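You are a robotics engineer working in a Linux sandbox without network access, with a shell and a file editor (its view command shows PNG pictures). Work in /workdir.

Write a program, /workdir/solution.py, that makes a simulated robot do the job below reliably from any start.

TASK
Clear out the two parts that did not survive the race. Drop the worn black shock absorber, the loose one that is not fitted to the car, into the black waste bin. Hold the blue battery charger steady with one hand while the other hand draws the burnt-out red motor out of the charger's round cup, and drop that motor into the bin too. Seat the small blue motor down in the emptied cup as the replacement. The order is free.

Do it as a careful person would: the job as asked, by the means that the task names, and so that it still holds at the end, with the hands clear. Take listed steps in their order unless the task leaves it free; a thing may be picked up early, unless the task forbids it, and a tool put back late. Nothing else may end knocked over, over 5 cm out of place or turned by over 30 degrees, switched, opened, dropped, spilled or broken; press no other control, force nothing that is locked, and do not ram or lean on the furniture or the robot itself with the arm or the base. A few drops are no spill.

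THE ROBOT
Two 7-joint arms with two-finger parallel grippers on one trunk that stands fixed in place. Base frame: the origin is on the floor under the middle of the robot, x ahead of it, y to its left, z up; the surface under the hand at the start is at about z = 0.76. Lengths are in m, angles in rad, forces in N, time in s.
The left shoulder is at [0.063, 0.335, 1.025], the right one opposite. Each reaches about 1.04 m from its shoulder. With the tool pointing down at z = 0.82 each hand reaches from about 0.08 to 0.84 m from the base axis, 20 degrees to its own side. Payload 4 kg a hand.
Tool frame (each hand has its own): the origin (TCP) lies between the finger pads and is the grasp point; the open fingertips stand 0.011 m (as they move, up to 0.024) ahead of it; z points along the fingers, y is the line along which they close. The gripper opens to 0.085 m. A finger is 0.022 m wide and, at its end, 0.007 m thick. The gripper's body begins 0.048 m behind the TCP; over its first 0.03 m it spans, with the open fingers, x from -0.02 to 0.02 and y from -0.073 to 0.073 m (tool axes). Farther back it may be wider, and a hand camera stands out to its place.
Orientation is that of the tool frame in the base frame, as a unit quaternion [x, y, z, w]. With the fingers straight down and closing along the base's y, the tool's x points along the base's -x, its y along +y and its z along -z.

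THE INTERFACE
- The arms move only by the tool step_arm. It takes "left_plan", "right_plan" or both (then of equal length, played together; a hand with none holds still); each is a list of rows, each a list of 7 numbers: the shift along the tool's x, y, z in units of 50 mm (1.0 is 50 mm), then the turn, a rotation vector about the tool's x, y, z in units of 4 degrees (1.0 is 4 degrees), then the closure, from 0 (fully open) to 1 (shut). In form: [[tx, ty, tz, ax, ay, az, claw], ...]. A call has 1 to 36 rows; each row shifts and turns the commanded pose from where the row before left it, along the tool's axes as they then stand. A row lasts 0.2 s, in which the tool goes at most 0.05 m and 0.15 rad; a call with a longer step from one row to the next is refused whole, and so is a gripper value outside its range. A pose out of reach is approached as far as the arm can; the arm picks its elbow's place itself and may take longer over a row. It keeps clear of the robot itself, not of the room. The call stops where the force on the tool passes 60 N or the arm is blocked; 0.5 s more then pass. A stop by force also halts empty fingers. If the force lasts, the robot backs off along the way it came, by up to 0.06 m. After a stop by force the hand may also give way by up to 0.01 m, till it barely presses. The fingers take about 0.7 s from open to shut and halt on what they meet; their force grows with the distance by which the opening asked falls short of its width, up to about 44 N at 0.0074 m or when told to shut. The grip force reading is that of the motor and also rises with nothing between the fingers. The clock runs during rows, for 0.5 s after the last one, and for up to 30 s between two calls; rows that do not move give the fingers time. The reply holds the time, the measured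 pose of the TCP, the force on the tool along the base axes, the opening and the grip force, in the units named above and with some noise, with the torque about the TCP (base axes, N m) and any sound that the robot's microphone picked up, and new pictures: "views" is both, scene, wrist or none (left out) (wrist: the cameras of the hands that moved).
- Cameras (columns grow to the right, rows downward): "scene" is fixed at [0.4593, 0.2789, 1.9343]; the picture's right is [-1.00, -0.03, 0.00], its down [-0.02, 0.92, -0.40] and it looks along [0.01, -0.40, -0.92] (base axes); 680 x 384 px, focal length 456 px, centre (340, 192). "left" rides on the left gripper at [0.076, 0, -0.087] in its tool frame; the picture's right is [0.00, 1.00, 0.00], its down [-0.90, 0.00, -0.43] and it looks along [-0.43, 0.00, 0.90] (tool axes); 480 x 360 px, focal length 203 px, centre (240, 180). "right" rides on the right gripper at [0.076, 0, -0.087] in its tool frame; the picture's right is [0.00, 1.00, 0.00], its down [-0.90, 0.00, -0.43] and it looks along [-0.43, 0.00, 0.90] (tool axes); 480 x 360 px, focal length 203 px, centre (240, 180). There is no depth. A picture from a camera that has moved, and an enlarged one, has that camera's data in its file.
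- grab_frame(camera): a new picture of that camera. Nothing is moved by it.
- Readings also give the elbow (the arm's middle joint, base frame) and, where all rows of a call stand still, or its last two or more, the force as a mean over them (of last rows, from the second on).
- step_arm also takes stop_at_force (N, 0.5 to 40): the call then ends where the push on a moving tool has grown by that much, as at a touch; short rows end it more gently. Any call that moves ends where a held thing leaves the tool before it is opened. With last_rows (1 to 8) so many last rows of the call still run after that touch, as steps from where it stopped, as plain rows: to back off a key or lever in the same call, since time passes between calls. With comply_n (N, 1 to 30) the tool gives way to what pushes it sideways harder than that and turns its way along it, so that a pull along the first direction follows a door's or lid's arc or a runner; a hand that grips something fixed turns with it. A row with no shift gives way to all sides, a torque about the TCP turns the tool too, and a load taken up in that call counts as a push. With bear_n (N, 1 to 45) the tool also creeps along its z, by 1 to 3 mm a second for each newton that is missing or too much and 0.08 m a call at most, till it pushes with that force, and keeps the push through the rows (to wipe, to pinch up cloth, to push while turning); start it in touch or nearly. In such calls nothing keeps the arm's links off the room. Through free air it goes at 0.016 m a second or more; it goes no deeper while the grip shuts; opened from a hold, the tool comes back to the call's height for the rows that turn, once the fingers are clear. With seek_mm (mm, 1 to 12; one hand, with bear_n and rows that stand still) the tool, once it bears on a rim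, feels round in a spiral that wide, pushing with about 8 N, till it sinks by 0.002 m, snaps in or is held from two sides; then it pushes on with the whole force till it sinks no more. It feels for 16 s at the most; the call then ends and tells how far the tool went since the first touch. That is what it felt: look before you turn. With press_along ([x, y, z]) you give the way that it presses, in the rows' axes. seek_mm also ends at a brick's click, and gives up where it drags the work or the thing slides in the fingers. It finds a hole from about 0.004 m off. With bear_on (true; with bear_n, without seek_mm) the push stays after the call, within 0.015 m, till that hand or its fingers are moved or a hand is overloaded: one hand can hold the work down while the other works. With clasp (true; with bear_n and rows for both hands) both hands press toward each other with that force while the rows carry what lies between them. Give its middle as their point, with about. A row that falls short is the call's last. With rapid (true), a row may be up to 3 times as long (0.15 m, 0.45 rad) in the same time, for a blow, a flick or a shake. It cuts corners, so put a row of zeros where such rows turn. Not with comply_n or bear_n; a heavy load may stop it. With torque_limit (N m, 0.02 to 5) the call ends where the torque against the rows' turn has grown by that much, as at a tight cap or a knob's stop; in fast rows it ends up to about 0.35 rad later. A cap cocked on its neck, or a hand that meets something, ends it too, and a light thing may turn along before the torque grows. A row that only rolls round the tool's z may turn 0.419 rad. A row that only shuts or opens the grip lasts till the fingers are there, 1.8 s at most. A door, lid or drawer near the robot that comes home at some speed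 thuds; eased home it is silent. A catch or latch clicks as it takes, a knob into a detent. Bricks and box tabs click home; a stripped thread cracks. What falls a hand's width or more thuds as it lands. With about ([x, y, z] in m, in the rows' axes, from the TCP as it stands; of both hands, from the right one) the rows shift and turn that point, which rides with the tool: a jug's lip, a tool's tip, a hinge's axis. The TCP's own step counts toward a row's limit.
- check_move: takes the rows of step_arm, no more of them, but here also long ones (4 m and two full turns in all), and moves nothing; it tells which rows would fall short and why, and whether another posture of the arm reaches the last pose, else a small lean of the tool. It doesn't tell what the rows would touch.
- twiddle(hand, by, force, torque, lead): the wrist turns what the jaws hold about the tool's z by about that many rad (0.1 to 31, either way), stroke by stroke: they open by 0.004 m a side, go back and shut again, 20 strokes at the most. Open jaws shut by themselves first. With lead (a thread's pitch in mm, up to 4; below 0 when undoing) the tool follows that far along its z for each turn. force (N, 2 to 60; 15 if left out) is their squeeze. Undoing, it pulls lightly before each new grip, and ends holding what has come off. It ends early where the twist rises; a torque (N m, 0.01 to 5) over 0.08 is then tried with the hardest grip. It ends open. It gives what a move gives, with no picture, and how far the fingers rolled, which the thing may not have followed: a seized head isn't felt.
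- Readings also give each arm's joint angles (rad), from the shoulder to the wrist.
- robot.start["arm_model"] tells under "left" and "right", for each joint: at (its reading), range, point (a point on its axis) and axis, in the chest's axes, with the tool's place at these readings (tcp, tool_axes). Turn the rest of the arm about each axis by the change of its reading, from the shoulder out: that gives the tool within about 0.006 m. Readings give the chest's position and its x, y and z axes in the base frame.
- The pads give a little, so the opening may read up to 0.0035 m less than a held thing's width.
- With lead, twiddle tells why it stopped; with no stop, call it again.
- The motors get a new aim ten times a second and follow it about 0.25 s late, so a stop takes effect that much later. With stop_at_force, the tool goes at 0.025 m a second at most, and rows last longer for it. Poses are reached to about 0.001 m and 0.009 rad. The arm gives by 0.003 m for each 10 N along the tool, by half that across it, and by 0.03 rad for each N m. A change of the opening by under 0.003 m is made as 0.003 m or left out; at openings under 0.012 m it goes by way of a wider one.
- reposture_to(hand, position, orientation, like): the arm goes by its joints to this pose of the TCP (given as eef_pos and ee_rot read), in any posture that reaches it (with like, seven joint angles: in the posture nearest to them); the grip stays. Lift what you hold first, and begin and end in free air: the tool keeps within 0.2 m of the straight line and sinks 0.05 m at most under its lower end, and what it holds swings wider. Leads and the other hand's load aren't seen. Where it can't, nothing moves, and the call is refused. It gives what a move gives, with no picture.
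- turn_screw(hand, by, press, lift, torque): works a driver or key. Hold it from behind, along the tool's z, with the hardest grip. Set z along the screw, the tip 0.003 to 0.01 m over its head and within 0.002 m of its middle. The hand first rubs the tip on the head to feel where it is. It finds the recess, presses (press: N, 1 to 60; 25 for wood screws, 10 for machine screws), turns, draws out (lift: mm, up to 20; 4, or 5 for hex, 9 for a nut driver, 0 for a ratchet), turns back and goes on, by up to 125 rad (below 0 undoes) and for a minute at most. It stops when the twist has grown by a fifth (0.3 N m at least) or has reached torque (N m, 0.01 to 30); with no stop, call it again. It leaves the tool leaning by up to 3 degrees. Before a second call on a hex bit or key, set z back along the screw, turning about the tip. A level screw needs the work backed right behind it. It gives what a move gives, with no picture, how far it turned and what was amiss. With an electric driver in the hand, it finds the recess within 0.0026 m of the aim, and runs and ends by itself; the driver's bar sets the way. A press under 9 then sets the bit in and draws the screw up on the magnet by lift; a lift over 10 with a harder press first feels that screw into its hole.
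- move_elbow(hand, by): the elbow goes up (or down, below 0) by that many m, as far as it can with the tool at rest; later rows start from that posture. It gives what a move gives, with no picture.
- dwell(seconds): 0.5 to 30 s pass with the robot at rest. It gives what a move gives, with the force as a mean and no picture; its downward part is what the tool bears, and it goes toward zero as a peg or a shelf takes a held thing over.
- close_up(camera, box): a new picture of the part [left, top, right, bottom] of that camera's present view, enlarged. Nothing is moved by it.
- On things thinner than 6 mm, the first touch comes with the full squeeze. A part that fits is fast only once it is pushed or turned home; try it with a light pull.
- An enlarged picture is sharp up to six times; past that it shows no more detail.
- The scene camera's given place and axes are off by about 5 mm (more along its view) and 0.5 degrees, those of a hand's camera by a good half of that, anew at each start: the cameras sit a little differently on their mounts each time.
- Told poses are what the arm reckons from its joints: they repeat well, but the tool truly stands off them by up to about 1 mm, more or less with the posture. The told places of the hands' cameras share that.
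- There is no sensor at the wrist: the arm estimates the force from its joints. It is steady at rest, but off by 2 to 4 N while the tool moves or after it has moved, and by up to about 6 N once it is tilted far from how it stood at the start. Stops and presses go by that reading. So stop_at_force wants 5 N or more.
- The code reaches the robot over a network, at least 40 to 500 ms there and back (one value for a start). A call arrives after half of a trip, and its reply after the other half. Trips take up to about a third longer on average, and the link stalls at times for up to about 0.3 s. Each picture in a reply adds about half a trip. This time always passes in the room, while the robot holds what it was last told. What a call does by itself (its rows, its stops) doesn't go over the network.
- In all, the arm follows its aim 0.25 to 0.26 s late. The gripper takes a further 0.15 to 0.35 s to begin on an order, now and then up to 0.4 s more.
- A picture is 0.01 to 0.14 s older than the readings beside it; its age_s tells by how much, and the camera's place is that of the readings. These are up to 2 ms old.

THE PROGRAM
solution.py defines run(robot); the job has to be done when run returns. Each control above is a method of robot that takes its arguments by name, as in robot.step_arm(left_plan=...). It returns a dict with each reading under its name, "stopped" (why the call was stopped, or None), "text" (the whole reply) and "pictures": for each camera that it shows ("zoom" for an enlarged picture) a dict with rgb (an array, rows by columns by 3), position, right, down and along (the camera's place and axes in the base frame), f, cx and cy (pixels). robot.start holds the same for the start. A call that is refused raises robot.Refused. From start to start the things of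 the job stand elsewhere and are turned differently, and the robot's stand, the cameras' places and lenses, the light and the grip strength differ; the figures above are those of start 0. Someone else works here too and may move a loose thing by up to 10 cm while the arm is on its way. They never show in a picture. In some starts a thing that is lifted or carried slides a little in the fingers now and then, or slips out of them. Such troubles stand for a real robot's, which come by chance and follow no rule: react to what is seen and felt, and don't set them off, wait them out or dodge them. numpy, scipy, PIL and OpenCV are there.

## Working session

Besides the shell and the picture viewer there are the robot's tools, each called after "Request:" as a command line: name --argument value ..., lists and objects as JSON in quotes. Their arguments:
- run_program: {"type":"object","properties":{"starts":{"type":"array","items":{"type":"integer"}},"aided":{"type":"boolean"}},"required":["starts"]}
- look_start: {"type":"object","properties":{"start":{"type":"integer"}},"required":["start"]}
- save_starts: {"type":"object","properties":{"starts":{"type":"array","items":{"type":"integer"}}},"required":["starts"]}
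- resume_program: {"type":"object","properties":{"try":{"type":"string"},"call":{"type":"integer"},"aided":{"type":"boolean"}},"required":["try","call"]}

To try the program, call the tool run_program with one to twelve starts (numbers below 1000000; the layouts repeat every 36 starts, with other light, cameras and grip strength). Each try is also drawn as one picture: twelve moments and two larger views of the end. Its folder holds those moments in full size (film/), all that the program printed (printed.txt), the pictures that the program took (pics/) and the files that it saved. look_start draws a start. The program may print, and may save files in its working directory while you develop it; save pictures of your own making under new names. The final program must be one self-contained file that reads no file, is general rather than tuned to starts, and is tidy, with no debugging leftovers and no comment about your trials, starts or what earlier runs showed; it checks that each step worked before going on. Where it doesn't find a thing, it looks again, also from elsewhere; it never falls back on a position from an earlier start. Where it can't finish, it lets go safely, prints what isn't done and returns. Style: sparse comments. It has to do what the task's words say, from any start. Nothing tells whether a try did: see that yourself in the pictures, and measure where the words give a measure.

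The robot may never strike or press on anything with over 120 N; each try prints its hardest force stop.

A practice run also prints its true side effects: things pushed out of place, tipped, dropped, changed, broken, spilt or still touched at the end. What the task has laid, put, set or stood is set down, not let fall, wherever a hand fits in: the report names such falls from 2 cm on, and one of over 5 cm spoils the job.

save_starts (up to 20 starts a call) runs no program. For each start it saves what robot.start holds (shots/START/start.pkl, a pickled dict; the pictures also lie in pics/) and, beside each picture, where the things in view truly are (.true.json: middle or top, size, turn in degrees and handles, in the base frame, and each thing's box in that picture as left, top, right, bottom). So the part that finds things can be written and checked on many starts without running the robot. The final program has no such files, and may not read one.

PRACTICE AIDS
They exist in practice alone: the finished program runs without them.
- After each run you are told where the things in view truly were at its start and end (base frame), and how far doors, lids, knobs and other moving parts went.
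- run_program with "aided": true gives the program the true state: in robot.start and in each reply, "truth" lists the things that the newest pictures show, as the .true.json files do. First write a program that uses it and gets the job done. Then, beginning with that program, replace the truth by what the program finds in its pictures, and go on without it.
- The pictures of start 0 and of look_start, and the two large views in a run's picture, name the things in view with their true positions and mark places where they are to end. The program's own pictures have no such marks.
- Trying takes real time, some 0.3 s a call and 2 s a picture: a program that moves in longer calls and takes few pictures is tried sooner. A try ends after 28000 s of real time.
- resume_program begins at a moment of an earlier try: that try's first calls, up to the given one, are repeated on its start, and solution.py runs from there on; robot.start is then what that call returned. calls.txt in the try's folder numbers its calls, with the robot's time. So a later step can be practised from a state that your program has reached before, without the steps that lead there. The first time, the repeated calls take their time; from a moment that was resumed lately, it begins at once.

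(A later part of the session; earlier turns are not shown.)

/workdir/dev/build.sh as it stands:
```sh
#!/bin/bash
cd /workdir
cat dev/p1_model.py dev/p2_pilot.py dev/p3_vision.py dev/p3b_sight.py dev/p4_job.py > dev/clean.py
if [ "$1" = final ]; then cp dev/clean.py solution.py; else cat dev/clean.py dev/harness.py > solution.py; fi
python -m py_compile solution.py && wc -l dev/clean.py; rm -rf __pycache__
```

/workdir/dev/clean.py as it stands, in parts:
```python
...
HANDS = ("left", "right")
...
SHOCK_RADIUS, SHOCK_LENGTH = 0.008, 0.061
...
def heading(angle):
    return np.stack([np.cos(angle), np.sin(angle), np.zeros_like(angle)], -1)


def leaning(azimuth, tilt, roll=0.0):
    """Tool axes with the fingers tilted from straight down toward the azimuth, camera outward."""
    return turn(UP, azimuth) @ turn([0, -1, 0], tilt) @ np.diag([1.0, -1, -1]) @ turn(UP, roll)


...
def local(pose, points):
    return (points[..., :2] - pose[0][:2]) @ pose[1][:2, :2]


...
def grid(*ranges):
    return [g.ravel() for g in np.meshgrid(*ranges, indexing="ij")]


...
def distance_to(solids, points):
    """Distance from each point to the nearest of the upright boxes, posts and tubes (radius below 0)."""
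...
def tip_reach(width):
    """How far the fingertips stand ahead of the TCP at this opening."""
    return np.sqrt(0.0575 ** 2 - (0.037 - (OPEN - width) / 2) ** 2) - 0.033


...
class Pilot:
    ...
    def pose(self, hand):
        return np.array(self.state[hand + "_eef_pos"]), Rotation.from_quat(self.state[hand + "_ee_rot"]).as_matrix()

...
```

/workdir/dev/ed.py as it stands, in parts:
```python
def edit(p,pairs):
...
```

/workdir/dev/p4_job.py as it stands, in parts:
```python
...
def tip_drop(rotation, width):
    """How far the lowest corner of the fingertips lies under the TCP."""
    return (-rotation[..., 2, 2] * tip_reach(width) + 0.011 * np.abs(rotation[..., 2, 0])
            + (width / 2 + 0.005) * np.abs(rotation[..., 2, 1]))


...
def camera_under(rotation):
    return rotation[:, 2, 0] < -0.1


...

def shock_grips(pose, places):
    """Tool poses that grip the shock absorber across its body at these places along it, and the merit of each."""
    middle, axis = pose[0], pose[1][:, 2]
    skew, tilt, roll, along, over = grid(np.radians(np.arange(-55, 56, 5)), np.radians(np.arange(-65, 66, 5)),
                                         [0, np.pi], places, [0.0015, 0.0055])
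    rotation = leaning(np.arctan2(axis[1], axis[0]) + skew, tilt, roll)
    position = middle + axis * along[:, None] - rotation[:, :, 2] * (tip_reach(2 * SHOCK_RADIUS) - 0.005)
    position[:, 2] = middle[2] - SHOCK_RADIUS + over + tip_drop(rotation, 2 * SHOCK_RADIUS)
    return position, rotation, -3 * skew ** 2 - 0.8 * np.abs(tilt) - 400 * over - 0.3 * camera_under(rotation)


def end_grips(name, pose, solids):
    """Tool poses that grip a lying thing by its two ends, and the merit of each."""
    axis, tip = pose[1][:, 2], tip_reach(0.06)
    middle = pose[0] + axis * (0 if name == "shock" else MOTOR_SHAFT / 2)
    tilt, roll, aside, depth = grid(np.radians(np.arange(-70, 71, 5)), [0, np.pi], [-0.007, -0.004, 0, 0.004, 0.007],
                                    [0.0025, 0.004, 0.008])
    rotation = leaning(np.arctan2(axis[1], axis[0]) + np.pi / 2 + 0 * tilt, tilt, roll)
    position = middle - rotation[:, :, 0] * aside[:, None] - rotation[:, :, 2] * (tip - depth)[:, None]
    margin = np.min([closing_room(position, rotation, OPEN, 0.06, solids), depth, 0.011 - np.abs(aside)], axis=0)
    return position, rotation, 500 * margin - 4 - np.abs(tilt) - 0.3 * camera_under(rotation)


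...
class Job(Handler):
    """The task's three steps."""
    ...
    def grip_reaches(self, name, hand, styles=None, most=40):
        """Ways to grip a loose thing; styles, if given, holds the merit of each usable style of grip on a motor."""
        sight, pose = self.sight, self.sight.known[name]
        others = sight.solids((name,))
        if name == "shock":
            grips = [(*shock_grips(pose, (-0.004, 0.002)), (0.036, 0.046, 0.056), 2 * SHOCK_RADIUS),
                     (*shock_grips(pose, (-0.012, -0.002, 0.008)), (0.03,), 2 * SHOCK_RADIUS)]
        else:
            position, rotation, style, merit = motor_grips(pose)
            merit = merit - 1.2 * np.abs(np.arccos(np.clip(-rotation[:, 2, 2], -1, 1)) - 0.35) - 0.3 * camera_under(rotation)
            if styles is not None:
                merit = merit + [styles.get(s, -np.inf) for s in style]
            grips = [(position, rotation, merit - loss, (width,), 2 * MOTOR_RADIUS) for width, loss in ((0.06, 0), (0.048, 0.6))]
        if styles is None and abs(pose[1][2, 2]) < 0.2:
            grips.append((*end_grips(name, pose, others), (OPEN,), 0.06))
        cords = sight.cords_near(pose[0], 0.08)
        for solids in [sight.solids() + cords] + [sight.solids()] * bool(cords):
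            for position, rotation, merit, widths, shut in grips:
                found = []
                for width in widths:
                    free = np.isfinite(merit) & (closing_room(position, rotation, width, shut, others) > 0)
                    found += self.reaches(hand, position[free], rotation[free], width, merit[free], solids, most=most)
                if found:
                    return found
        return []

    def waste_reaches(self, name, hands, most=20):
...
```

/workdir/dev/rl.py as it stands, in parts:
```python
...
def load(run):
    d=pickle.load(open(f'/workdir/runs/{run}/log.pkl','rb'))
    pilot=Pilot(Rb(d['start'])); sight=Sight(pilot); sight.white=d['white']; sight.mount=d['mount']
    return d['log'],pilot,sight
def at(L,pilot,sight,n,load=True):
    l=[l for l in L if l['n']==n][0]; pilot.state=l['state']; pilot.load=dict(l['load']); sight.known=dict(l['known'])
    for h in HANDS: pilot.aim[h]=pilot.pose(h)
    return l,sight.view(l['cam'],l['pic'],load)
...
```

View /workdir/v/rl.png

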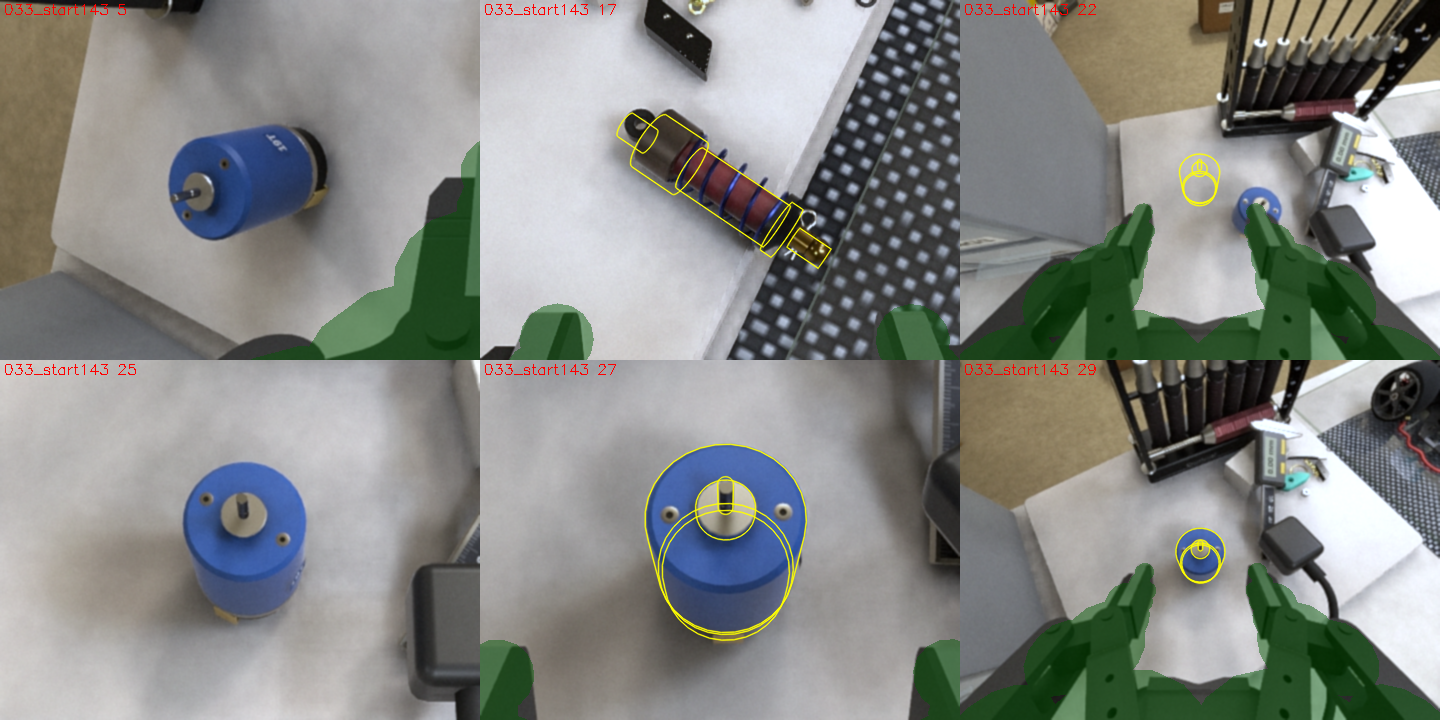

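```bash
cd /workdir; for d in runs/029* runs/030* runs/033*; do s=${d##*start}; echo -n "$s L$((s%36)) bench $(grep -o 'bench \[[^]]*\]' $d/dbg.txt | head -1 | cut -c7-20) "; awk '/discard shock/{f=1} f&&/  pinch /{print; exit}' $d/dbg.txt | cut -c1-80; done | sort -k4; cat dev/q15.py
```

```text
125 L17 bench [0.452 -0.036    pinch r [0.663 -0.153 0.827] az1 t5v w22 m5.0 t=30
116 L8 bench [0.456 -0.132    pinch r [0.516 0.028 0.799] az0 t0 w56 m-0.9 t=32
138 L30 bench [0.884 0.076 0   pinch r [0.828 -0.088 0.801] az52 t30 w36 m-0.3 t=113
122 L14 bench [0.888 0.028 0   pinch r [0.832 -0.131 0.801] az66 t30 w36 m-0.1 t=38
134 L26 bench [0.888 0.124 0   pinch r [0.828 -0.032 0.801] az51 t30 w46 m-0.2 t=106
124 L16 bench [0.888 0.128 0   pinch r [0.830 -0.031 0.801] az57 t25 w56 m0.0 t=37
137 L29 bench [0.888 0.480 0   pinch l [0.829 0.320 0.801] az56 t25 w56 m0.4 t=102
173 L29 bench [0.888 0.480 0   pinch l [0.830 0.319 0.801] az57 t25 w56 m0.4 t=102
111 L3 bench [0.892 -0.020    pinch r [0.828 -0.187 0.801] az57 t25 w36 m-0.1 t=42
149 L5 bench [0.892 -0.024    pinch l [0.828 -0.160 0.798] az-63 t55 w36 m-1.3 t=110
126 L18 bench [0.892 0.032 0   pinch r [0.604 0.057 0.826] az0 t0 w22 m6.1 t=38
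128 L20 bench [0.892 0.036 0   pinch l [0.828 -0.116 0.799] az-68 t50 w36 m-1.1 t=134
132 L24 bench [0.892 0.072 0   pinch l [0.830 -0.067 0.799] az-68 t50 w36 m-1.0 t=100
133 L25 bench [0.892 0.076 0   pinch l [0.830 -0.064 0.800] az-63 t40 w36 m-1.1 t=96
123 L15 bench [0.892 0.076 0   pinch r [0.728 -0.103 0.791] az-2 t5 w36 m-0.4 t=69
144 L0 bench [0.892 0.076 0   pinch r [0.828 -0.081 0.801] az52 t30 w46 m-0.1 t=100
139 L31 bench [0.892 0.076 0   pinch r [0.829 -0.089 0.801] az56 t35 w36 m-0.7 t=98
130 L22 bench [0.892 0.076 0   pinch r [0.830 -0.080 0.801] az52 t30 w56 m-0.0 t=94
145 L1 bench [0.892 0.076 0   pinch r [0.830 -0.080 0.801] az62 t30 w36 m0.1 t=111
140 L32 bench [0.892 0.080 0   pinch r [0.829 -0.083 0.801] az56 t35 w36 m-0.3 t=112
141 L33 bench [0.892 0.124 0   pinch l [0.829 -0.017 0.800] az-68 t40 w36 m-0.7 t=100
127 L19 bench [0.892 0.124 0   pinch r [0.828 -0.031 0.801] az52 t30 w56 m-0.0 t=126
120 L12 bench [0.892 0.124 0   pinch r [0.830 -0.032 0.801] az56 t30 w46 m0.1 t=32
146 L2 bench [0.892 0.128 0   pinch l [0.830 -0.019 0.800] az-68 t40 w36 m-0.8 t=85
136 L28 bench [0.892 0.132 0   pinch r [0.828 -0.033 0.801] az57 t35 w36 m-0.3 t=118
129 L21 bench [0.892 0.180 0   pinch r [0.828 0.020 0.801] az51 t30 w56 m-0.0 t=95
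121 L13 bench [0.896 0.028 0   pinch l [0.667 0.098 0.827] az146 t5v w22 m6.1 t=26
142 L34 bench [0.896 0.072 0   pinch l [0.828 -0.066 0.800] az-68 t45 w36 m-0.9 t=101
151 L7 bench [0.936 0.128 0   pinch r [0.877 -0.034 0.800] az52 t40 w36 m-0.6 t=139
171 L27 bench [0.936 0.136 0   pinch r [0.876 -0.038 0.800] az47 t40 w36 m-0.9 t=158
119 L11 bench [0.940 0.076 0   pinch r [0.875 -0.087 0.800] az47 t40 w36 m-1.0 t=36
135 L27 bench [0.940 0.128 0   pinch r [0.875 -0.039 0.800] az47 t40 w36 m-0.9 t=104
114 L6 bench [0.944 0.020 0   pinch r [0.877 -0.133 0.801] az51 t35 w36 m-0.3 t=28
131 L23 bench [0.944 0.028 0   pinch r [0.874 -0.133 0.800] az41 t45 w46 m-1.8 t=93
112 L4 bench [0.944 0.076 0   pinch l [0.618 0.082 0.828] az9 t15 w22 m5.6 t=30
143 L35 bench [0.988 0.072 0   pinch r [0.924 -0.086 0.800] az31 t40 w46 m-2.6 t=101
import sys; A=sys.argv[1:]; sys.argv=sys.argv[:1]
exec(open('/workdir/dev/rl.py').read().split("if __name__")[0])
L,pilot,sight=load(A[0]); l,v=at(L,pilot,sight,int(A[1])); sight.lumps,sight.cords=l['clutter']
if len(A)>2: sight.known['shock']=(np.array(eval(A[2])),pointing(heading(np.array(float(A[3])))))
job=Job.__new__(Job); job.pilot,job.sight,job.failed=pilot,sight,[]; job.hand=job.held=None
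print({k:np.round(p[0],3) for k,p in sight.known.items()})
print('edge',sight.board_edge())
b=board_of(sight.known['bench']); print('shock in board frame',local(b,sight.known['shock'][0]))
near=[c for c in sight.cords if np.linalg.norm(c-sight.known['shock'][0])<0.12]; print(np.round(near,3)[:,:2].tolist() if near else None)
print('push',len(job.push_reaches(HANDS)))
c=sight.cords; sight.cords=c[:0]; print('push w/o cords',len(job.push_reaches(HANDS)))
for h in HANDS:
    R=job.grip_reaches('shock',h); print(h,len(R),[(np.round(r.position,3).tolist(),r.width,round(r.merit,1)) for r in R[:2]])
```

```bash
cd /workdir; sed -n 80,290p dev/p1_model.py
```

```text
def local(pose, points):
    return (points[..., :2] - pose[0][:2]) @ pose[1][:2, :2]


def ramp(x, zero, one):
    return np.clip((x - zero) / (one - zero), 0, 1)


def grid(*ranges):
    return [g.ravel() for g in np.meshgrid(*ranges, indexing="ij")]


def within(rect, xy, margin=0.0):
    x, y = xy[..., 0], xy[..., 1]
    return (x > rect[0] - margin) & (x < rect[1] + margin) & (y > rect[2] - margin) & (y < rect[3] + margin)


def box(pose, x0, x1, y0, y1, top, bottom=0.7):
    middle = placed(pose, [(x0 + x1) / 2, (y0 + y1) / 2])
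    return [*middle, yaw_of(pose), (x1 - x0) / 2, (y1 - y0) / 2, 0.0, bottom, top]


def post(xy, radius, top, bottom=0.7):
    return [xy[0], xy[1], 0.0, 0.0, 0.0, radius, bottom, top]


def distance_to(solids, points):
    """Distance from each point to the nearest of the upright boxes, posts and tubes (radius below 0)."""
    x, y, z = (np.ascontiguousarray(points[..., i], np.float32) for i in range(3))
    nearest = np.full(x.shape, 9.0, np.float32)
    for cx, cy, yaw, hx, hy, radius, bottom, top in np.asarray(solids, np.float32):
        c, s, dx, dy = np.cos(yaw), np.sin(yaw), x - cx, y - cy
        u, v = np.abs(c * dx + s * dy) - hx, np.abs(c * dy - s * dx) - hy
        side = np.sqrt(np.maximum(u, 0) ** 2 + np.maximum(v, 0) ** 2) + np.minimum(np.maximum(u, v), 0) - abs(radius)
        side = side if radius >= 0 else np.abs(side) - 0.012
        over = np.maximum(z - top, bottom - z)
        outside = np.sqrt(np.maximum(side, 0) ** 2 + np.maximum(over, 0) ** 2)
        np.minimum(nearest, outside + np.minimum(np.maximum(side, over), 0), out=nearest)
    return nearest


def board_of(bench):
    return bench[0], bench[1] @ turn(UP, BOARD_YAW)


def bench_solids(pose):
    board = np.add(BOARD, [-0.002, 0.002, -0.002, 0.002])
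    solids = [box(pose, *TABLE, TABLE_Z), box(board_of(pose), *board, BOARD_Z), box(board_of(pose), *PLATE, PLATE_Z)]
    solids += [box(pose, *fixture) for fixture in FIXTURES + CALIPER]
    solids.append(post(placed(pose, LAMP_RING[:2]), LAMP_RING[2], LAMP_RING[4], LAMP_RING[3]))
    for a, b in itertools.pairwise(np.array(LAMP_ARM)):
        solids += [post(placed(pose, p[:2]), 0.03, p[2] + 0.03, p[2] - 0.03) for p in np.linspace(a, b, 6)[1:]]
    return solids


def bin_solids(pose):
    return [post(pose[0], BIN_RADIUS + 0.004, BIN_TOP, 0.88), post(pose[0], 0.112, 0.88, 0.82), post(pose[0], 0.104, 0.82)]


def bin_wall_solids(pose):
    return [post(pose[0], -0.117, BIN_TOP + 0.005, 0.97), post(pose[0], -0.112, 0.97, 0.9), post(pose[0], -0.106, 0.9)]


def charger_solids(pose):
    return [box(pose, *DECK, DECK_Z), *(box(pose, *wall, TRAY_RIM_Z) for wall in TRAY_WALLS),
            post(placed(pose, CUP), 0.024, CUP_RIM_Z), post(placed(pose, DIAL), 0.014, 0.82),
            post(placed(pose, KEY), 0.012, 0.81)]


def motor_solids(pose):
    base, axis = pose[0], pose[1][:, 2]
    if axis[2] > 0.95:
        return [post(base, MOTOR_RADIUS, base[2] + MOTOR_CAN), post(base, 0.005, base[2] + MOTOR_SHAFT)]
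    level, run = upright(*base, np.arctan2(axis[1], axis[0])), np.hypot(*axis[:2])
    top = base[2] + MOTOR_RADIUS * run + max(0, axis[2]) * MOTOR_CAN
    return [box(level, 0, MOTOR_CAN * run, -MOTOR_RADIUS, MOTOR_RADIUS, top - 0.008),
            box(level, 0, MOTOR_CAN * run, -0.012, 0.012, top)]


def shock_solids(pose):
    return [post(pose[0] + pose[1][:, 2] * along, radius, pose[0][2] + radius) for along, radius in
            ((-0.027, 0.003), (-0.016, 0.008), (-0.008, 0.007), (0, 0.007), (0.008, 0.007), (0.014, 0.007), (0.027, 0.003))]


SOLIDS = {"bench": bench_solids, "bin": bin_solids, "charger": charger_solids,
          "red": motor_solids, "blue": motor_solids, "shock": shock_solids}


def tip_reach(width):
    """How far the fingertips stand ahead of the TCP at this opening."""
    return np.sqrt(0.0575 ** 2 - (0.037 - (OPEN - width) / 2) ** 2) - 0.033


def hand_balls(width):
    """The hand as balls (x, y, z, radius, wanted clearance) in the tool frame."""
    half, tip, swing = width / 2, tip_reach(width), 0.8 * (1 - width / OPEN)
    knuckle = np.array([0.0306 + 0.0315 * np.cos(swing), -0.092 + 0.0315 * np.sin(swing)])
    joint = np.array([half + 0.024, tip - 0.052])
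    finger = [(x, half + 0.004, tip - back, 0.004, 0.0) for x in (-0.007, 0.007) for back in (0.004, 0.014)]
    finger += [(x, half + 0.007, tip - 0.028, 0.008, 0.002) for x in (-0.005, 0.005)]
    finger += [(0, half + 0.011, tip - 0.046, 0.014, 0.003), (0, 0.02, -0.072, 0.025, 0.004)]
    finger += [(0, *p, 0.011, 0.004) for p in (joint, (joint + knuckle) / 2, knuckle)]
    balls = finger + [(x, -y, z, r, c) for x, y, z, r, c in finger]
    balls += [(0, 0, z, 0.042, 0.008) for z in (-0.127, -0.165, -0.2, -0.235, -0.27)]
    balls += [(-0.04, 0, -0.102, 0.025, 0.006), (0.081, 0, -0.101, 0.022, 0.006)]
    balls += [(0.064, y, -0.156, 0.021, 0.008) for y in (-0.03, 0, 0.03)]
    return np.array(balls)


class Arm:
    """Kinematics of one arm, for many postures at once."""

    def __init__(self, model, chest, axes):
        self.at, self.limits = np.array(model["at"]), np.array(model["range"])
        self.points = np.array(model["point"]) @ axes + chest
        self.axes = unit(np.array(model["axis"]) @ axes)
        self.tcp = np.array(model["tcp"]) @ axes + chest
        self.tool = Rotation.from_matrix((np.array(model["tool_axes"]) @ axes).T).as_matrix()
        self.skew = np.cross(np.eye(3)[None], self.axes[:, None])
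        self.shoulder = self.points[1]

    def forward(self, q):
        """TCP, tool axes, joint points and joint axes."""
        angle = (np.atleast_2d(q) - self.at)[..., None, None]
        spins = np.eye(3) + np.sin(angle) * self.skew + (1 - np.cos(angle)) * (self.skew @ self.skew)
        points, axes = np.empty((2, len(angle), 7, 3))
        points[:, 0], axes[:, 0], frame = self.points[0], self.axes[0], spins[:, 0]
        for j in range(1, 7):
            points[:, j] = points[:, j - 1] + frame @ (self.points[j] - self.points[j - 1])
            axes[:, j] = frame @ self.axes[j]
            frame = frame @ spins[:, j]
        return points[:, 6] + frame @ (self.tcp - self.points[6]), frame @ self.tool, points, axes

    def inverse(self, q, position, rotation, rounds, damping=1e-5):
        """Least joint motion from q toward the poses, as the robot does it; also tells which are reached."""
        for done in range(rounds + 1):
            p, r, points, axes = self.forward(q)
            twist = Rotation.from_matrix(rotation @ r.transpose(0, 2, 1)).as_rotvec()
            error = np.hstack([position - p, twist])
            if done == rounds:
                return q, (np.linalg.norm(error[:, :3], axis=1) < 0.001) & (np.linalg.norm(twist, axis=1) < 0.01)
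            jt = np.concatenate([np.cross(axes, p[:, None] - points), axes], 2)
            step = (jt @ np.linalg.solve(jt.transpose(0, 2, 1) @ jt + damping * np.eye(6), error[..., None]))[..., 0]
            step *= np.minimum(1, 0.5 / (np.abs(step).max(1, keepdims=True) + 1e-9))
            q = np.clip(q + step, *self.limits.T)

    def postures(self, position, rotation, swivels=(-0.8, 0.0, 0.8)):
        """Elbow-up postures that reach the poses, and the index of the pose that each belongs to."""
        wrist = position - 0.31 * rotation[:, :, 2] - self.shoulder
        span = np.linalg.norm(wrist, axis=1)
        near = np.flatnonzero((span < 0.732) & (span > 0.26))
        if not len(near):
            return np.empty((0, 7)), near
        index = np.repeat(near, 2 * len(swivels))
        swivel = np.tile(np.repeat(swivels, 2), len(near))
        wrist, span = wrist[index], span[index]
        line = wrist / span[:, None]
        side = unit(np.cross(line, UP))
        out = np.cross(side, line) * np.cos(swivel)[:, None] + side * np.sin(swivel)[:, None]
        along = (0.4208 ** 2 - 0.3143 ** 2 + span ** 2) / (2 * span)
        elbow = line * along[:, None] + out * np.sqrt(0.4208 ** 2 - along ** 2)[:, None]
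        q = np.tile([0.0, 0.6, 0.0, 1.0, 0.0, 1.0, 0.0], (len(index), 1))
        q[1::2, 5] = -1.0
        links = (unit(elbow), unit(wrist - elbow), rotation[index, :, 2])
        for j, link in zip((0, 2, 4), links):
            for k in (j, j + 1):
                _, r, points, axes = self.forward(q)
                now = r[:, :, 2] if j == 4 else points[:, j + 3] - points[:, j + 1]
                q[:, k] += angle_about(axes[:, k], now, link)
        _, r, _, axes = self.forward(q)
        q[:, 6] += angle_about(axes[:, 6], r[:, :, 0], rotation[index, :, 0])
        q = np.clip((q + np.pi) % (2 * np.pi) - np.pi, *self.limits.T)
        q, reached = self.inverse(q, position[index], rotation[index], 5, 1e-4)
        return q[reached], index[reached]

    def follow(self, q, positions, rotations):
        """Postures (posture, step, joint) along tool paths, and which paths can be followed."""
        trail, good = [], np.ones(len(q), bool)
        for k in range(positions.shape[1]):
            after, reached = self.inverse(q, positions[:, k], rotations[:, k], 2)
            good &= reached & (np.abs(after - q).max(1) < 0.45)
            q = after
            trail.append(q)
        return np.stack(trail, 1), good

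    def slack(self, q):
        """Distance from the nearest joint limit."""
        return np.minimum(q - self.limits[:, 0], self.limits[:, 1] - q).min(-1)

    def body(self, q, balls):
        """Centres, radii and wanted clearances of the balls that stand for the arm and its hand."""
        p, r, points, _ = self.forward(q)
        shoulder, elbow, wrist = points[:, 1, None], points[:, 3, None], points[:, 5, None]
        upper = shoulder + (elbow - shoulder) * np.linspace(0.2, 1, 8)[:, None]
        fore = elbow + (wrist - elbow) * np.linspace(0.15, 1, 7)[:, None]
        hand = p[:, None] + balls[:, :3] @ r.transpose(0, 2, 1)
        radii = np.r_[[0.053] * 6, 0.058, 0.066, 0.056, [0.046] * 4, 0.05, 0.056, balls[:, 3]]
        return np.concatenate([upper, fore, hand], 1), radii, np.r_[[0.012] * 15, balls[:, 4]]


def angle_about(axis, a, b):
    a, b = (v - axis * (v * axis).sum(-1, keepdims=True) for v in (a, b))
    return np.arctan2((np.cross(a, b) * axis).sum(-1), (a * b).sum(-1))


def gap_between(centres, radii, other, other_radii):
    """Least distance between each of many sets of balls and one other set."""
    a, b = centres.astype(np.float32), other.astype(np.float32)
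    square = (a * a).sum(-1)[..., None] + (b * b).sum(-1) - 2 * a @ b.T
    return ((np.sqrt(np.maximum(square, 0)) - other_radii.astype(np.float32)).min(-1) - radii).min(-1)
```

```bash
cd /workdir/dev; cat > /tmp/e.py <<'EOF'
from ed import edit
edit('p4_job.py',[(("def shock_grips(pose, places):","def end_grips"),'''def shock_grips(pose, places, solids):
    """Tool poses that grip the shock absorber across its body at these places along it, and the merit of each."""
    middle, axis = pose[0], pose[1][:, 2]
    skew, tilt, roll, along, over = grid(np.radians(np.arange(-55, 56, 5)), np.radians(np.arange(-65, 66, 5)),
                                         [0, np.pi], places, [0.0015, 0.0055])
    azimuth, pivot = np.arctan2(axis[1], axis[0]), middle + axis * along[:, None]
    rotation = leaning(azimuth + skew, tilt, roll)
    position = pivot - rotation[:, :, 2] * (tip_reach(2 * SHOCK_RADIUS) - 0.005)
    position[:, 2] = middle[2] - SHOCK_RADIUS + over + tip_drop(rotation, 2 * SHOCK_RADIUS)
    # The closing fingers swing it square to them.
    share, end = grid(np.linspace(0, 1, 4), [-SHOCK_LENGTH / 2, SHOCK_LENGTH / 2])
    room = distance_to(solids, pivot[:, None] + heading(azimuth + skew[:, None] * share) * (end - along[:, None])[..., None])
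    sweeps = (room < np.minimum(room[:, :2].min(1, keepdims=True) - 0.001, 0.004)).any(1)
    return position, rotation, np.where(sweeps, -np.inf, -3 * skew ** 2 - 0.8 * np.abs(tilt) - 400 * over - 0.3 * camera_under(rotation))


'''),
("""            grips = [(*shock_grips(pose, (-0.004, 0.002)), (0.036, 0.046, 0.056), 2 * SHOCK_RADIUS),
                     (*shock_grips(pose, (-0.012, -0.002, 0.008)), (0.03,), 2 * SHOCK_RADIUS)]
""","""            grips = [(*shock_grips(pose, (-0.008, -0.004, 0.002), others), (0.036, 0.046, 0.056), 2 * SHOCK_RADIUS),
                     (*shock_grips(pose, (-0.012, -0.002, 0.008), others), (0.03,), 2 * SHOCK_RADIUS)]
""")])
EOF
cat ed.py; PYTHONPATH=. python /tmp/e.py; ./build.sh; grep -n -A3 "def end_grips" p4_job.py | head
cat > q20.py <<'EOF'
import sys,glob,time; A=sys.argv[1:]; sys.argv=sys.argv[:1]
exec(open('/workdir/dev/rl.py').read().split("if __name__")[0])
def desc(r):
    z=r.rotation[:,2]; return f"{r.hand[0]} az{np.degrees(np.arctan2(z[1],z[0])):.0f} t{np.degrees(np.arccos(min(1,-z[2]))):.0f} w{r.width*1000:.0f} m{r.merit:.1f}"
for run in sorted(sum((glob.glob('/workdir/runs/'+a) for a in A),[])):
    run=run.split('/')[-1]; L,pilot,sight=load(run)
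    ls=[l for l in L if 'shock' in l['known'] and not l['held'][1]]
    if not ls: continue
    l=ls[-1]; 
    l,v=at(L,pilot,sight,l['n']); sight.lumps,sight.cords=l['clutter']
    job=Job.__new__(Job); job.pilot,job.sight,job.failed=pilot,sight,[]; job.hand=job.held=None
    t=time.time(); out=[]
    for h in HANDS:
        R=sorted(job.waste_reaches('shock',(h,)),key=lambda r:-r.merit)
        if R:
            r=R[0]; P=sight.known['shock']; al=(r.position+r.rotation[:,2]*(tip_reach(0.016)-0.005)-P[0])@P[1][:,2]
            out.append(desc(r)+f" al{al*1000:.0f} n{len(R)}")
    s=int(run.split('start')[1]); print(s,'L',s%36,np.round(local(sight.known['bench'],sight.known['shock'][0]),3),round(sight.known['bench'][0][0],2),out,round(time.time()-t,1))
EOF
cd ..; timeout 570 python dev/q20.py '033*' '030*' '029*'
```

```text
def edit(p,pairs):
    p='/workdir/dev/'+p; s=open(p).read()
    for a,b in pairs:
        if isinstance(a,tuple):
            i=s.index(a[0]); j=s.index(a[1],i) if a[1] else len(s); s=s[:i]+b+s[j:]
        else:
            assert s.count(a)==1,(s.count(a),a); s=s.replace(a,b)
    open(p,'w').write(s)
1845 dev/clean.py
55:def end_grips(name, pose, solids):
56-    """Tool poses that grip a lying thing by its two ends, and the merit of each."""
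57-    axis, tip = pose[1][:, 2], tip_reach(0.06)
58-    middle = pose[0] + axis * (0 if name == "shock" else MOTOR_SHAFT / 2)
111 L 3 [-0.054 -0.155] 0.89 ['l az-58 t45 w36 m-1.8 al-4 n60', 'r az67 t30 w36 m0.0 al-8 n60'] 2.5
112 L 4 [-0.056 -0.153] 0.94 ['l az-59 t50 w46 m-2.1 al2 n60', 'r az46 t40 w36 m-1.4 al-4 n49'] 1.9
114 L 6 [-0.057 -0.155] 0.94 ['l az-54 t50 w46 m-2.6 al2 n51', 'r az51 t35 w56 m-0.2 al-8 n60'] 2.0
116 L 8 [-0.055 -0.152] 0.46 ['l az0 t0 w56 m-1.1 al2 n60', 'r az0 t0 w56 m-0.9 al2 n60'] 8.6
119 L 11 [-0.055 -0.151] 0.94 ['l az-58 t50 w46 m-2.0 al2 n60', 'r az47 t45 w36 m-1.0 al-8 n55'] 1.8
120 L 12 [-0.055 -0.153] 0.89 ['l az-64 t35 w36 m-1.0 al2 n60', 'r az56 t30 w56 m0.3 al-8 n60'] 2.2
121 L 13 [-0.055 -0.153] 0.89 ['l az-58 t40 w36 m-1.4 al-4 n60', 'r az42 t45 w46 m-2.2 al-8 n32'] 1.9
122 L 14 [-0.056 -0.154] 0.89 ['l az-64 t45 w36 m-1.1 al-4 n60', 'r az61 t30 w46 m0.1 al-8 n60'] 2.0
123 L 15 [-0.164 -0.177] 0.89 ['l az-12 t15 w36 m-1.8 al-8 n60', 'r az-2 t5 w36 m-0.4 al2 n60'] 1.6
124 L 16 [-0.054 -0.154] 0.89 ['l az-63 t35 w36 m-1.0 al2 n60', 'r az57 t30 w56 m0.2 al-8 n60'] 2.0
125 L 17 [-0.056 -0.152] 0.46 ['l az0 t0 w56 m0.1 al-4 n60', 'r az0 t0 w56 m-0.7 al-4 n60'] 9.0
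126 L 18 [-0.055 -0.155] 0.89 ['l az-69 t50 w36 m-1.5 al2 n60', 'r az56 t35 w36 m-0.9 al2 n60'] 2.0
127 L 19 [-0.057 -0.155] 0.89 ['l az-68 t40 w36 m-0.8 al2 n60', 'r az52 t30 w56 m-0.0 al-4 n60'] 2.2
128 L 20 [-0.054 -0.153] 0.89 ['l az-68 t50 w36 m-1.1 al2 n60', 'r az57 t30 w46 m-0.3 al-4 n60'] 2.0
129 L 21 [-0.056 -0.154] 0.89 ['l az-69 t35 w36 m-0.9 al2 n60', 'r az51 t30 w56 m-0.0 al-4 n60'] 2.4
130 L 22 [-0.058 -0.154] 0.89 ['l az-68 t45 w36 m-1.0 al2 n60', 'r az52 t30 w56 m-0.0 al-4 n60'] 2.6
131 L 23 [-0.056 -0.154] 0.94 ['l az-54 t50 w46 m-2.3 al2 n60', 'r az41 t45 w46 m-1.8 al-8 n46'] 2.1
132 L 24 [-0.056 -0.153] 0.89 ['l az-68 t50 w36 m-1.0 al2 n60', 'r az52 t40 w36 m-1.3 al-4 n60'] 2.3
133 L 25 [-0.055 -0.154] 0.89 ['l az-63 t40 w36 m-1.1 al-4 n60', 'r az47 t40 w36 m-1.8 al-4 n28'] 2.1
134 L 26 [-0.056 -0.156] 0.89 ['l az-69 t40 w36 m-1.0 al2 n60', 'r az51 t30 w46 m-0.1 al-4 n60'] 2.6
135 L 27 [-0.054 -0.154] 0.94 ['l az-53 t45 w46 m-1.8 al2 n60', 'r az47 t40 w36 m-1.0 al-8 n38'] 1.6
136 L 28 [-0.056 -0.156] 0.89 ['l az-68 t40 w36 m-1.0 al2 n60', 'r az52 t35 w56 m-0.2 al-8 n60'] 2.3
137 L 29 [-0.055 -0.155] 0.89 ['l az56 t25 w56 m0.4 al-4 n60'] 3.1
138 L 30 [-0.056 -0.157] 0.89 ['l az-68 t45 w36 m-1.1 al2 n60', 'r az57 t35 w36 m-0.2 al-8 n60'] 2.3
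139 L 31 [-0.057 -0.154] 0.89 ['l az-59 t35 w46 m-1.5 al2 n60', 'r az56 t35 w36 m-0.7 al2 n60'] 2.2
140 L 32 [-0.057 -0.154] 0.89 ['l az-69 t45 w36 m-0.9 al2 n60', 'r az56 t35 w36 m-0.3 al-8 n60'] 2.3
141 L 33 [-0.055 -0.154] 0.89 ['l az-68 t40 w36 m-0.7 al2 n60', 'r az52 t40 w36 m-1.0 al-4 n60'] 2.1
142 L 34 [-0.056 -0.155] 0.89 ['l az-68 t45 w36 m-0.9 al2 n60', 'r az52 t40 w36 m-1.4 al-4 n60'] 2.2
143 L 35 [-0.057 -0.154] 0.99 ['l az-44 t50 w46 m-4.0 al2 n30', 'r az31 t40 w46 m-4.2 al-8 n4'] 1.4
144 L 0 [-0.057 -0.155] 0.89 ['l az-68 t45 w36 m-0.9 al2 n60', 'r az52 t30 w46 m-0.1 al-4 n60'] 2.4
145 L 1 [-0.057 -0.154] 0.89 ['l az-68 t45 w36 m-1.0 al2 n60', 'r az62 t30 w46 m0.2 al-8 n60'] 2.3
146 L 2 [-0.056 -0.154] 0.89 ['l az-68 t40 w36 m-0.8 al2 n60', 'r az37 t45 w46 m-2.6 al-8 n22'] 2.1
149 L 5 [-0.056 -0.154] 0.89 ['l az-63 t55 w36 m-1.3 al-4 n60', 'r az37 t40 w46 m-2.7 al-8 n30'] 2.1
151 L 7 [-0.056 -0.153] 0.94 ['l az-63 t55 w36 m-1.3 al-4 n60', 'r az52 t40 w36 m-0.5 al-4 n60'] 1.9
171 L 27 [-0.057 -0.154] 0.94 ['l az-58 t45 w46 m-1.8 al2 n60', 'r az42 t40 w46 m-1.0 al-4 n56'] 1.9
173 L 29 [-0.056 -0.154] 0.89 ['l az57 t25 w56 m0.4 al-4 n60'] 2.3
```

```bash
cd /workdir/dev; cat > /tmp/e.py <<'EOF'
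from ed import edit
edit('p4_job.py',[("""    sweeps = (room < np.minimum(room[:, :2].min(1, keepdims=True) - 0.001, 0.004)).any(1)
    return position, rotation, np.where(sweeps, -np.inf, -3 * skew ** 2 - 0.8 * np.abs(tilt) - 400 * over - 0.3 * camera_under(rotation))
""","""    merit = -3 * skew ** 2 - 0.8 * np.abs(tilt) - 400 * over - 0.3 * camera_under(rotation)
    return position, rotation, np.where(room.min(1) < np.minimum(room[:, :2].min(1) - 0.001, 0.006), -np.inf, merit)
""")])
EOF
PYTHONPATH=. python /tmp/e.py; ./build.sh; cd ..; timeout 570 python dev/q20.py '033_start14[36]' '033_start171' '030_start13[15]' '029_start11[29]' 029_start123; grep -n -B3 -A12 "bin shifted\|lower_into_bin" runs/029_start116/dbg.txt | head -60
```

```text
1845 dev/clean.py
112 L 4 [-0.056 -0.153] 0.94 ['l az-59 t50 w46 m-2.1 al2 n60', 'r az46 t40 w36 m-1.4 al-8 n9'] 1.9
119 L 11 [-0.055 -0.151] 0.94 ['l az-58 t50 w46 m-2.0 al2 n60', 'r az47 t45 w36 m-1.0 al-8 n15'] 1.8
123 L 15 [-0.164 -0.177] 0.89 ['l az3 t20 w56 m-1.9 al2 n60', 'r az-2 t5 w36 m-0.4 al2 n60'] 1.5
131 L 23 [-0.056 -0.154] 0.94 ['l az-54 t50 w46 m-2.3 al2 n60', 'r az41 t45 w46 m-1.8 al-8 n10'] 2.0
135 L 27 [-0.054 -0.154] 0.94 ['l az-53 t45 w46 m-1.8 al2 n60', 'r az52 t40 w36 m-2.7 al-8 n3'] 1.5
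143 L 35 [-0.057 -0.154] 0.99 ['l az-44 t50 w46 m-4.0 al2 n30'] 1.6
146 L 2 [-0.056 -0.154] 0.89 ['l az-68 t40 w36 m-0.8 al2 n60'] 2.2
171 L 27 [-0.057 -0.154] 0.94 ['l az-58 t45 w46 m-1.8 al2 n60', 'r az42 t40 w46 m-1.0 al-8 n29'] 1.8
26-  carry  t=41
27-   -> [0.907 0.215 1.100] tilt 75
28-  = bin pic13 [0.945 0.227 0.760] yaw0 err[-2.0 -1.0] true yaw-104 tilt0
29:  lower_into_bin  t=49
30-   -> [0.925 0.207 1.090]
31-  # step_arm 54.0 ['heard: thud']
32-discard red t=59
33- draw_red  t=59
34-  close_in charger t=59
35-   come_to r [0.743 -0.240 0.826] az0 t0 w22 m3.6 t=59
36-   = charger pic15 [0.748 -0.160 0.800] yaw135 err[-1.3 1.4] true yaw135 tilt0
37-   come_to r [0.737 -0.243 0.826] az0 t0 w22 m3.8 t=71
38-  pinch r [0.737 -0.243 0.826] az0 t0 w22 m3.8 t=73
39-   -> width 0.0041
40-  close_in red t=81
41-   come_to l [0.723 -0.102 0.851] az-60 t20 w60 m1.3 t=81
--
47-  carry  t=105
48-   -> [0.945 0.227 1.100] tilt 75
49-  = bin pic23 [0.949 0.229 0.760] yaw0 err[2.0 1.0] true yaw-104 tilt0
50:  lower_into_bin  t=112
51-   -> [0.949 0.229 1.090]
52-  # step_arm 115.5 ['heard: thud']
53-seat_blue  t=119
54- pick_up blue t=119
55-  close_in blue t=119
56-   !! NoWay no hand can get at the blue motor
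57-  close_in blue t=119
58-   !! NoWay no hand can get at the blue motor
59-forget blue pic23
60-seat_blue  t=119
61- search blue t=119
62-  look_down_on [0.406 -0.275 0.793] t=119
```

```bash
cd /workdir; cat runs/033_start171/dbg.txt | cut -c1-170 | sed -n 8,200p
```

```text
 = shock pic5 [0.886 -0.037 0.768] ax[-0.14 -0.99 0.00] err[2.4 -9.2 -13.0] true yaw-90 tilt0
 lumps 6 [0.860 0.084 0.795] [0.888 0.100 0.795] cords 32
= red pic5 [0.717 0.174 0.829] ax[0.00 0.00 1.00] err[-2.2 4.5 0.0] true yaw93 tilt0
discard red t=12
 draw_red  t=12
  close_in charger t=12
   come_to r [0.665 0.042 0.827] az4 t5v w22 m6.1 t=12
   = charger pic7 [0.703 0.115 0.800] yaw93 err[1.8 0.6] true yaw93 tilt0
   come_to r [0.667 0.039 0.827] az3 t5v w22 m6.2 t=22
  pinch r [0.667 0.039 0.827] az3 t5v w22 m6.2 t=25
   -> width 0.0041
  close_in red t=32
   come_to l [0.722 0.174 0.851] az-90 t20 w60 m1.5 t=32
   = red pic11 [0.719 0.169 0.827] ax[0.00 0.00 1.00] err[0.4 -1.1 -2.0] true yaw93 tilt0
   lumps 7 [0.860 0.084 0.795] [0.888 0.096 0.795] cords 34
   come_to l [0.720 0.172 0.849] az-100 t20 w60 m1.6 t=38
  pinch l [0.720 0.172 0.849] az-100 t20 w60 m1.6 t=41
   -> width 0.0351
 throw_away  t=54
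  carry  t=54
   park right t=54
   # step_arm 65.2 ['heard: thud', 'stopped in row 19 (left hand): the held thing left the tool; the commanded pose is now the measured one']
   !! Upset the red motor slipped out of the fingers
discard red t=69
 search red t=69
  look_down_on [0.404 0.378 0.793] t=69
   -> left
  = red pic17 [0.411 0.340 0.778] ax[0.12 -0.99 0.00] err[0.9 -1.0 0.0] true yaw8 tilt90
 pick_up red t=72
  close_in red t=72
   come_to r [0.413 0.324 0.788] az97 t20 w60 m1.3 t=72
    park left t=76
   = red pic19 [0.411 0.341 0.778] ax[0.11 -0.99 0.00] err[1.2 0.1 0.0] true yaw8 tilt90
   come_to r [0.413 0.325 0.788] az97 t20 w60 m1.5 t=85
  pinch r [0.413 0.325 0.788] az97 t20 w60 m1.5 t=87
   -> width 0.0356
 throw_away  t=94
  carry  t=94
   # step_arm 98.2 ['stopped in row 8 (right hand): the held thing left the tool; the commanded pose is now the measured one']
   !! Upset the red motor slipped out of the fingers
discard red t=102
 search red t=102
  look_down_on [0.400 0.134 0.793] t=102
   -> right
  = red pic25 [0.422 0.156 0.778] ax[0.04 -1.00 0.00] err[0.2 -0.2 0.0] true yaw10 tilt90
 pick_up red t=104
  close_in red t=104
   come_to r [0.423 0.140 0.788] az92 t20 w60 m1.5 t=104
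   = red pic27 [0.422 0.156 0.778] ax[0.04 -1.00 0.00] err[0.3 -0.3 0.0] true yaw10 tilt90
   come_to r [0.423 0.140 0.788] az92 t20 w60 m1.5 t=109
  pinch r [0.423 0.140 0.788] az92 t20 w60 m1.5 t=110
   -> width 0.0356
 throw_away  t=119
  carry  t=119
   -> [0.430 -0.200 1.100] tilt 0
  = bin pic31 [0.431 -0.203 0.760] yaw0 err[0.0 1.0] true yaw-77 tilt0
  lower_into_bin  t=125
   -> [0.431 -0.223 0.850]
discard shock t=135
 pick_up shock t=135
  close_in shock t=135
   search shock t=135
    forget shock pic31
    look_down_on [0.854 -0.123 0.793] t=135
     -> left
    = shock pic34 [0.884 -0.028 0.781] ax[-0.15 -0.99 -0.00] err[-0.3 -0.4 0.0] true yaw-90 tilt0
   come_to r [0.875 -0.039 0.800] az46 t40 w36 m-1.0 t=142
    park left t=146
   = shock pic36 [0.885 -0.027 0.781] ax[-0.15 -0.99 0.00] err[1.3 0.9 0.0] true yaw-90 tilt0
   lumps 4 [0.880 0.088 0.795] [0.888 0.096 0.795] cords 45
   come_to r [0.876 -0.038 0.800] az47 t40 w36 m-0.9 t=156
  pinch r [0.876 -0.038 0.800] az47 t40 w36 m-0.9 t=158
   -> width 0.0159
 throw_away  t=166
  carry  t=166
   -> [0.431 -0.203 1.100] tilt 0
  = bin pic40 [0.436 -0.213 0.760] yaw0 err[1.0 0.0] true yaw-76 tilt0
  lower_into_bin  t=173
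   -> [0.436 -0.213 0.970]
  # step_arm 176.8 ['heard: thud']
seat_blue  t=181
 pick_up blue t=181
  close_in blue t=181
   come_to l [0.985 0.259 0.819] az20 t50 w60 m0.5 t=181
   = blue pic42 [0.993 0.262 0.800] ax[0.00 0.00 1.00] err[0.6 -0.2 0.0] true yaw7 tilt0
   come_to l [0.985 0.259 0.819] az20 t50 w60 m0.8 t=194
  pinch l [0.985 0.259 0.819] az20 t50 w60 m0.8 t=198
   -> width 0.0351
 hover  t=208
  carry  t=208
   # step_arm 210.9 ['stopped in row 6 (left hand): the held thing left the tool; the commanded pose is now the measured one']
   !! Upset the blue motor slipped out of the fingers
seat_blue  t=215
 search blue t=215
  look_down_on [0.913 0.239 0.793] t=215
   -> left
  = blue pic47 [0.921 0.229 0.800] ax[0.00 0.00 1.00] err[-0.1 -0.1 0.0] true yaw32 tilt0
  lumps 5 [0.864 0.084 0.795] [0.936 0.096 0.795] cords 43
 pick_up blue t=218
  close_in blue t=218
   come_to l [0.916 0.229 0.821] az0 t30 w60 m2.3 t=218
   = blue pic49 [0.922 0.228 0.800] ax[0.00 0.00 1.00] err[0.8 -0.5 0.0] true yaw32 tilt0
   lumps 2 [0.864 0.092 0.795] [0.872 0.096 0.795] cords 42
   come_to l [0.917 0.228 0.821] az0 t30 w60 m2.3 t=229
  pinch l [0.917 0.228 0.821] az0 t30 w60 m2.3 t=234
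   -> width 0.0351
 hover  t=242
  carry  t=242
   -> [0.717 0.171 0.910] tilt 30
 lower_into_cup  t=246
  in_hand  t=246
   -> pic53 moved [-11.1 -0.2 -0.0] [0.718 0.171 0.883] ax[0.21 0.00 0.98] err[-4.0 0.3 18.5] true yaw34 tilt1
  = charger pic54 [0.700 0.113 0.800] yaw93 err[-0.6 -0.9] true yaw93 tilt0
  # step_arm 248.9 ["stopped in row 2 (left hand): the force on the tool changed by as much as was asked; the commanded pose now lies on the row's line, as far along as t
  # step_arm 267.1 ['the left tool went since the first touch: [0.0052, 0.0086, 0.0017]']
  -> False base [0.7181 0.1757 0.8539] F[-1.2 0.5 -3.6]
 hover  t=268
  carry  t=268
   -> [0.713 0.167 0.916] tilt 42
 lower_into_cup  t=271
  in_hand  t=271
   -> pic56 moved [-1.5 0.7 19.1] [0.726 0.170 0.873] ax[-0.17 -0.06 0.98] err[0.3 0.9 0.4] true yaw55 tilt10
  = charger pic57 [0.701 0.114 0.800] yaw93 err[-0.4 -0.4] true yaw93 tilt0
  # step_arm 274.6 ["stopped in row 5 (left hand): the force on the tool changed by as much as was asked; the commanded pose now lies on the row's line, as far along as t
  -> True base [0.7206 0.1684 0.8028] F[-1.0 -0.9 -2.2]
 = blue pic57 [0.720 0.168 0.830] ax[-0.01 0.00 1.00] err[-5.6 -1.5 -43.2] true yaw55 tilt10
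 = charger pic59 [0.701 0.114 0.800] yaw93 err[-0.2 -0.1] true yaw93 tilt0
 = blue pic60 [0.720 0.169 0.827] ax[0.00 0.00 1.00] err[1.0 0.1 -2.0] true yaw55 tilt0
park left t=277
park right t=280
end t 282.9 cpu 55
```

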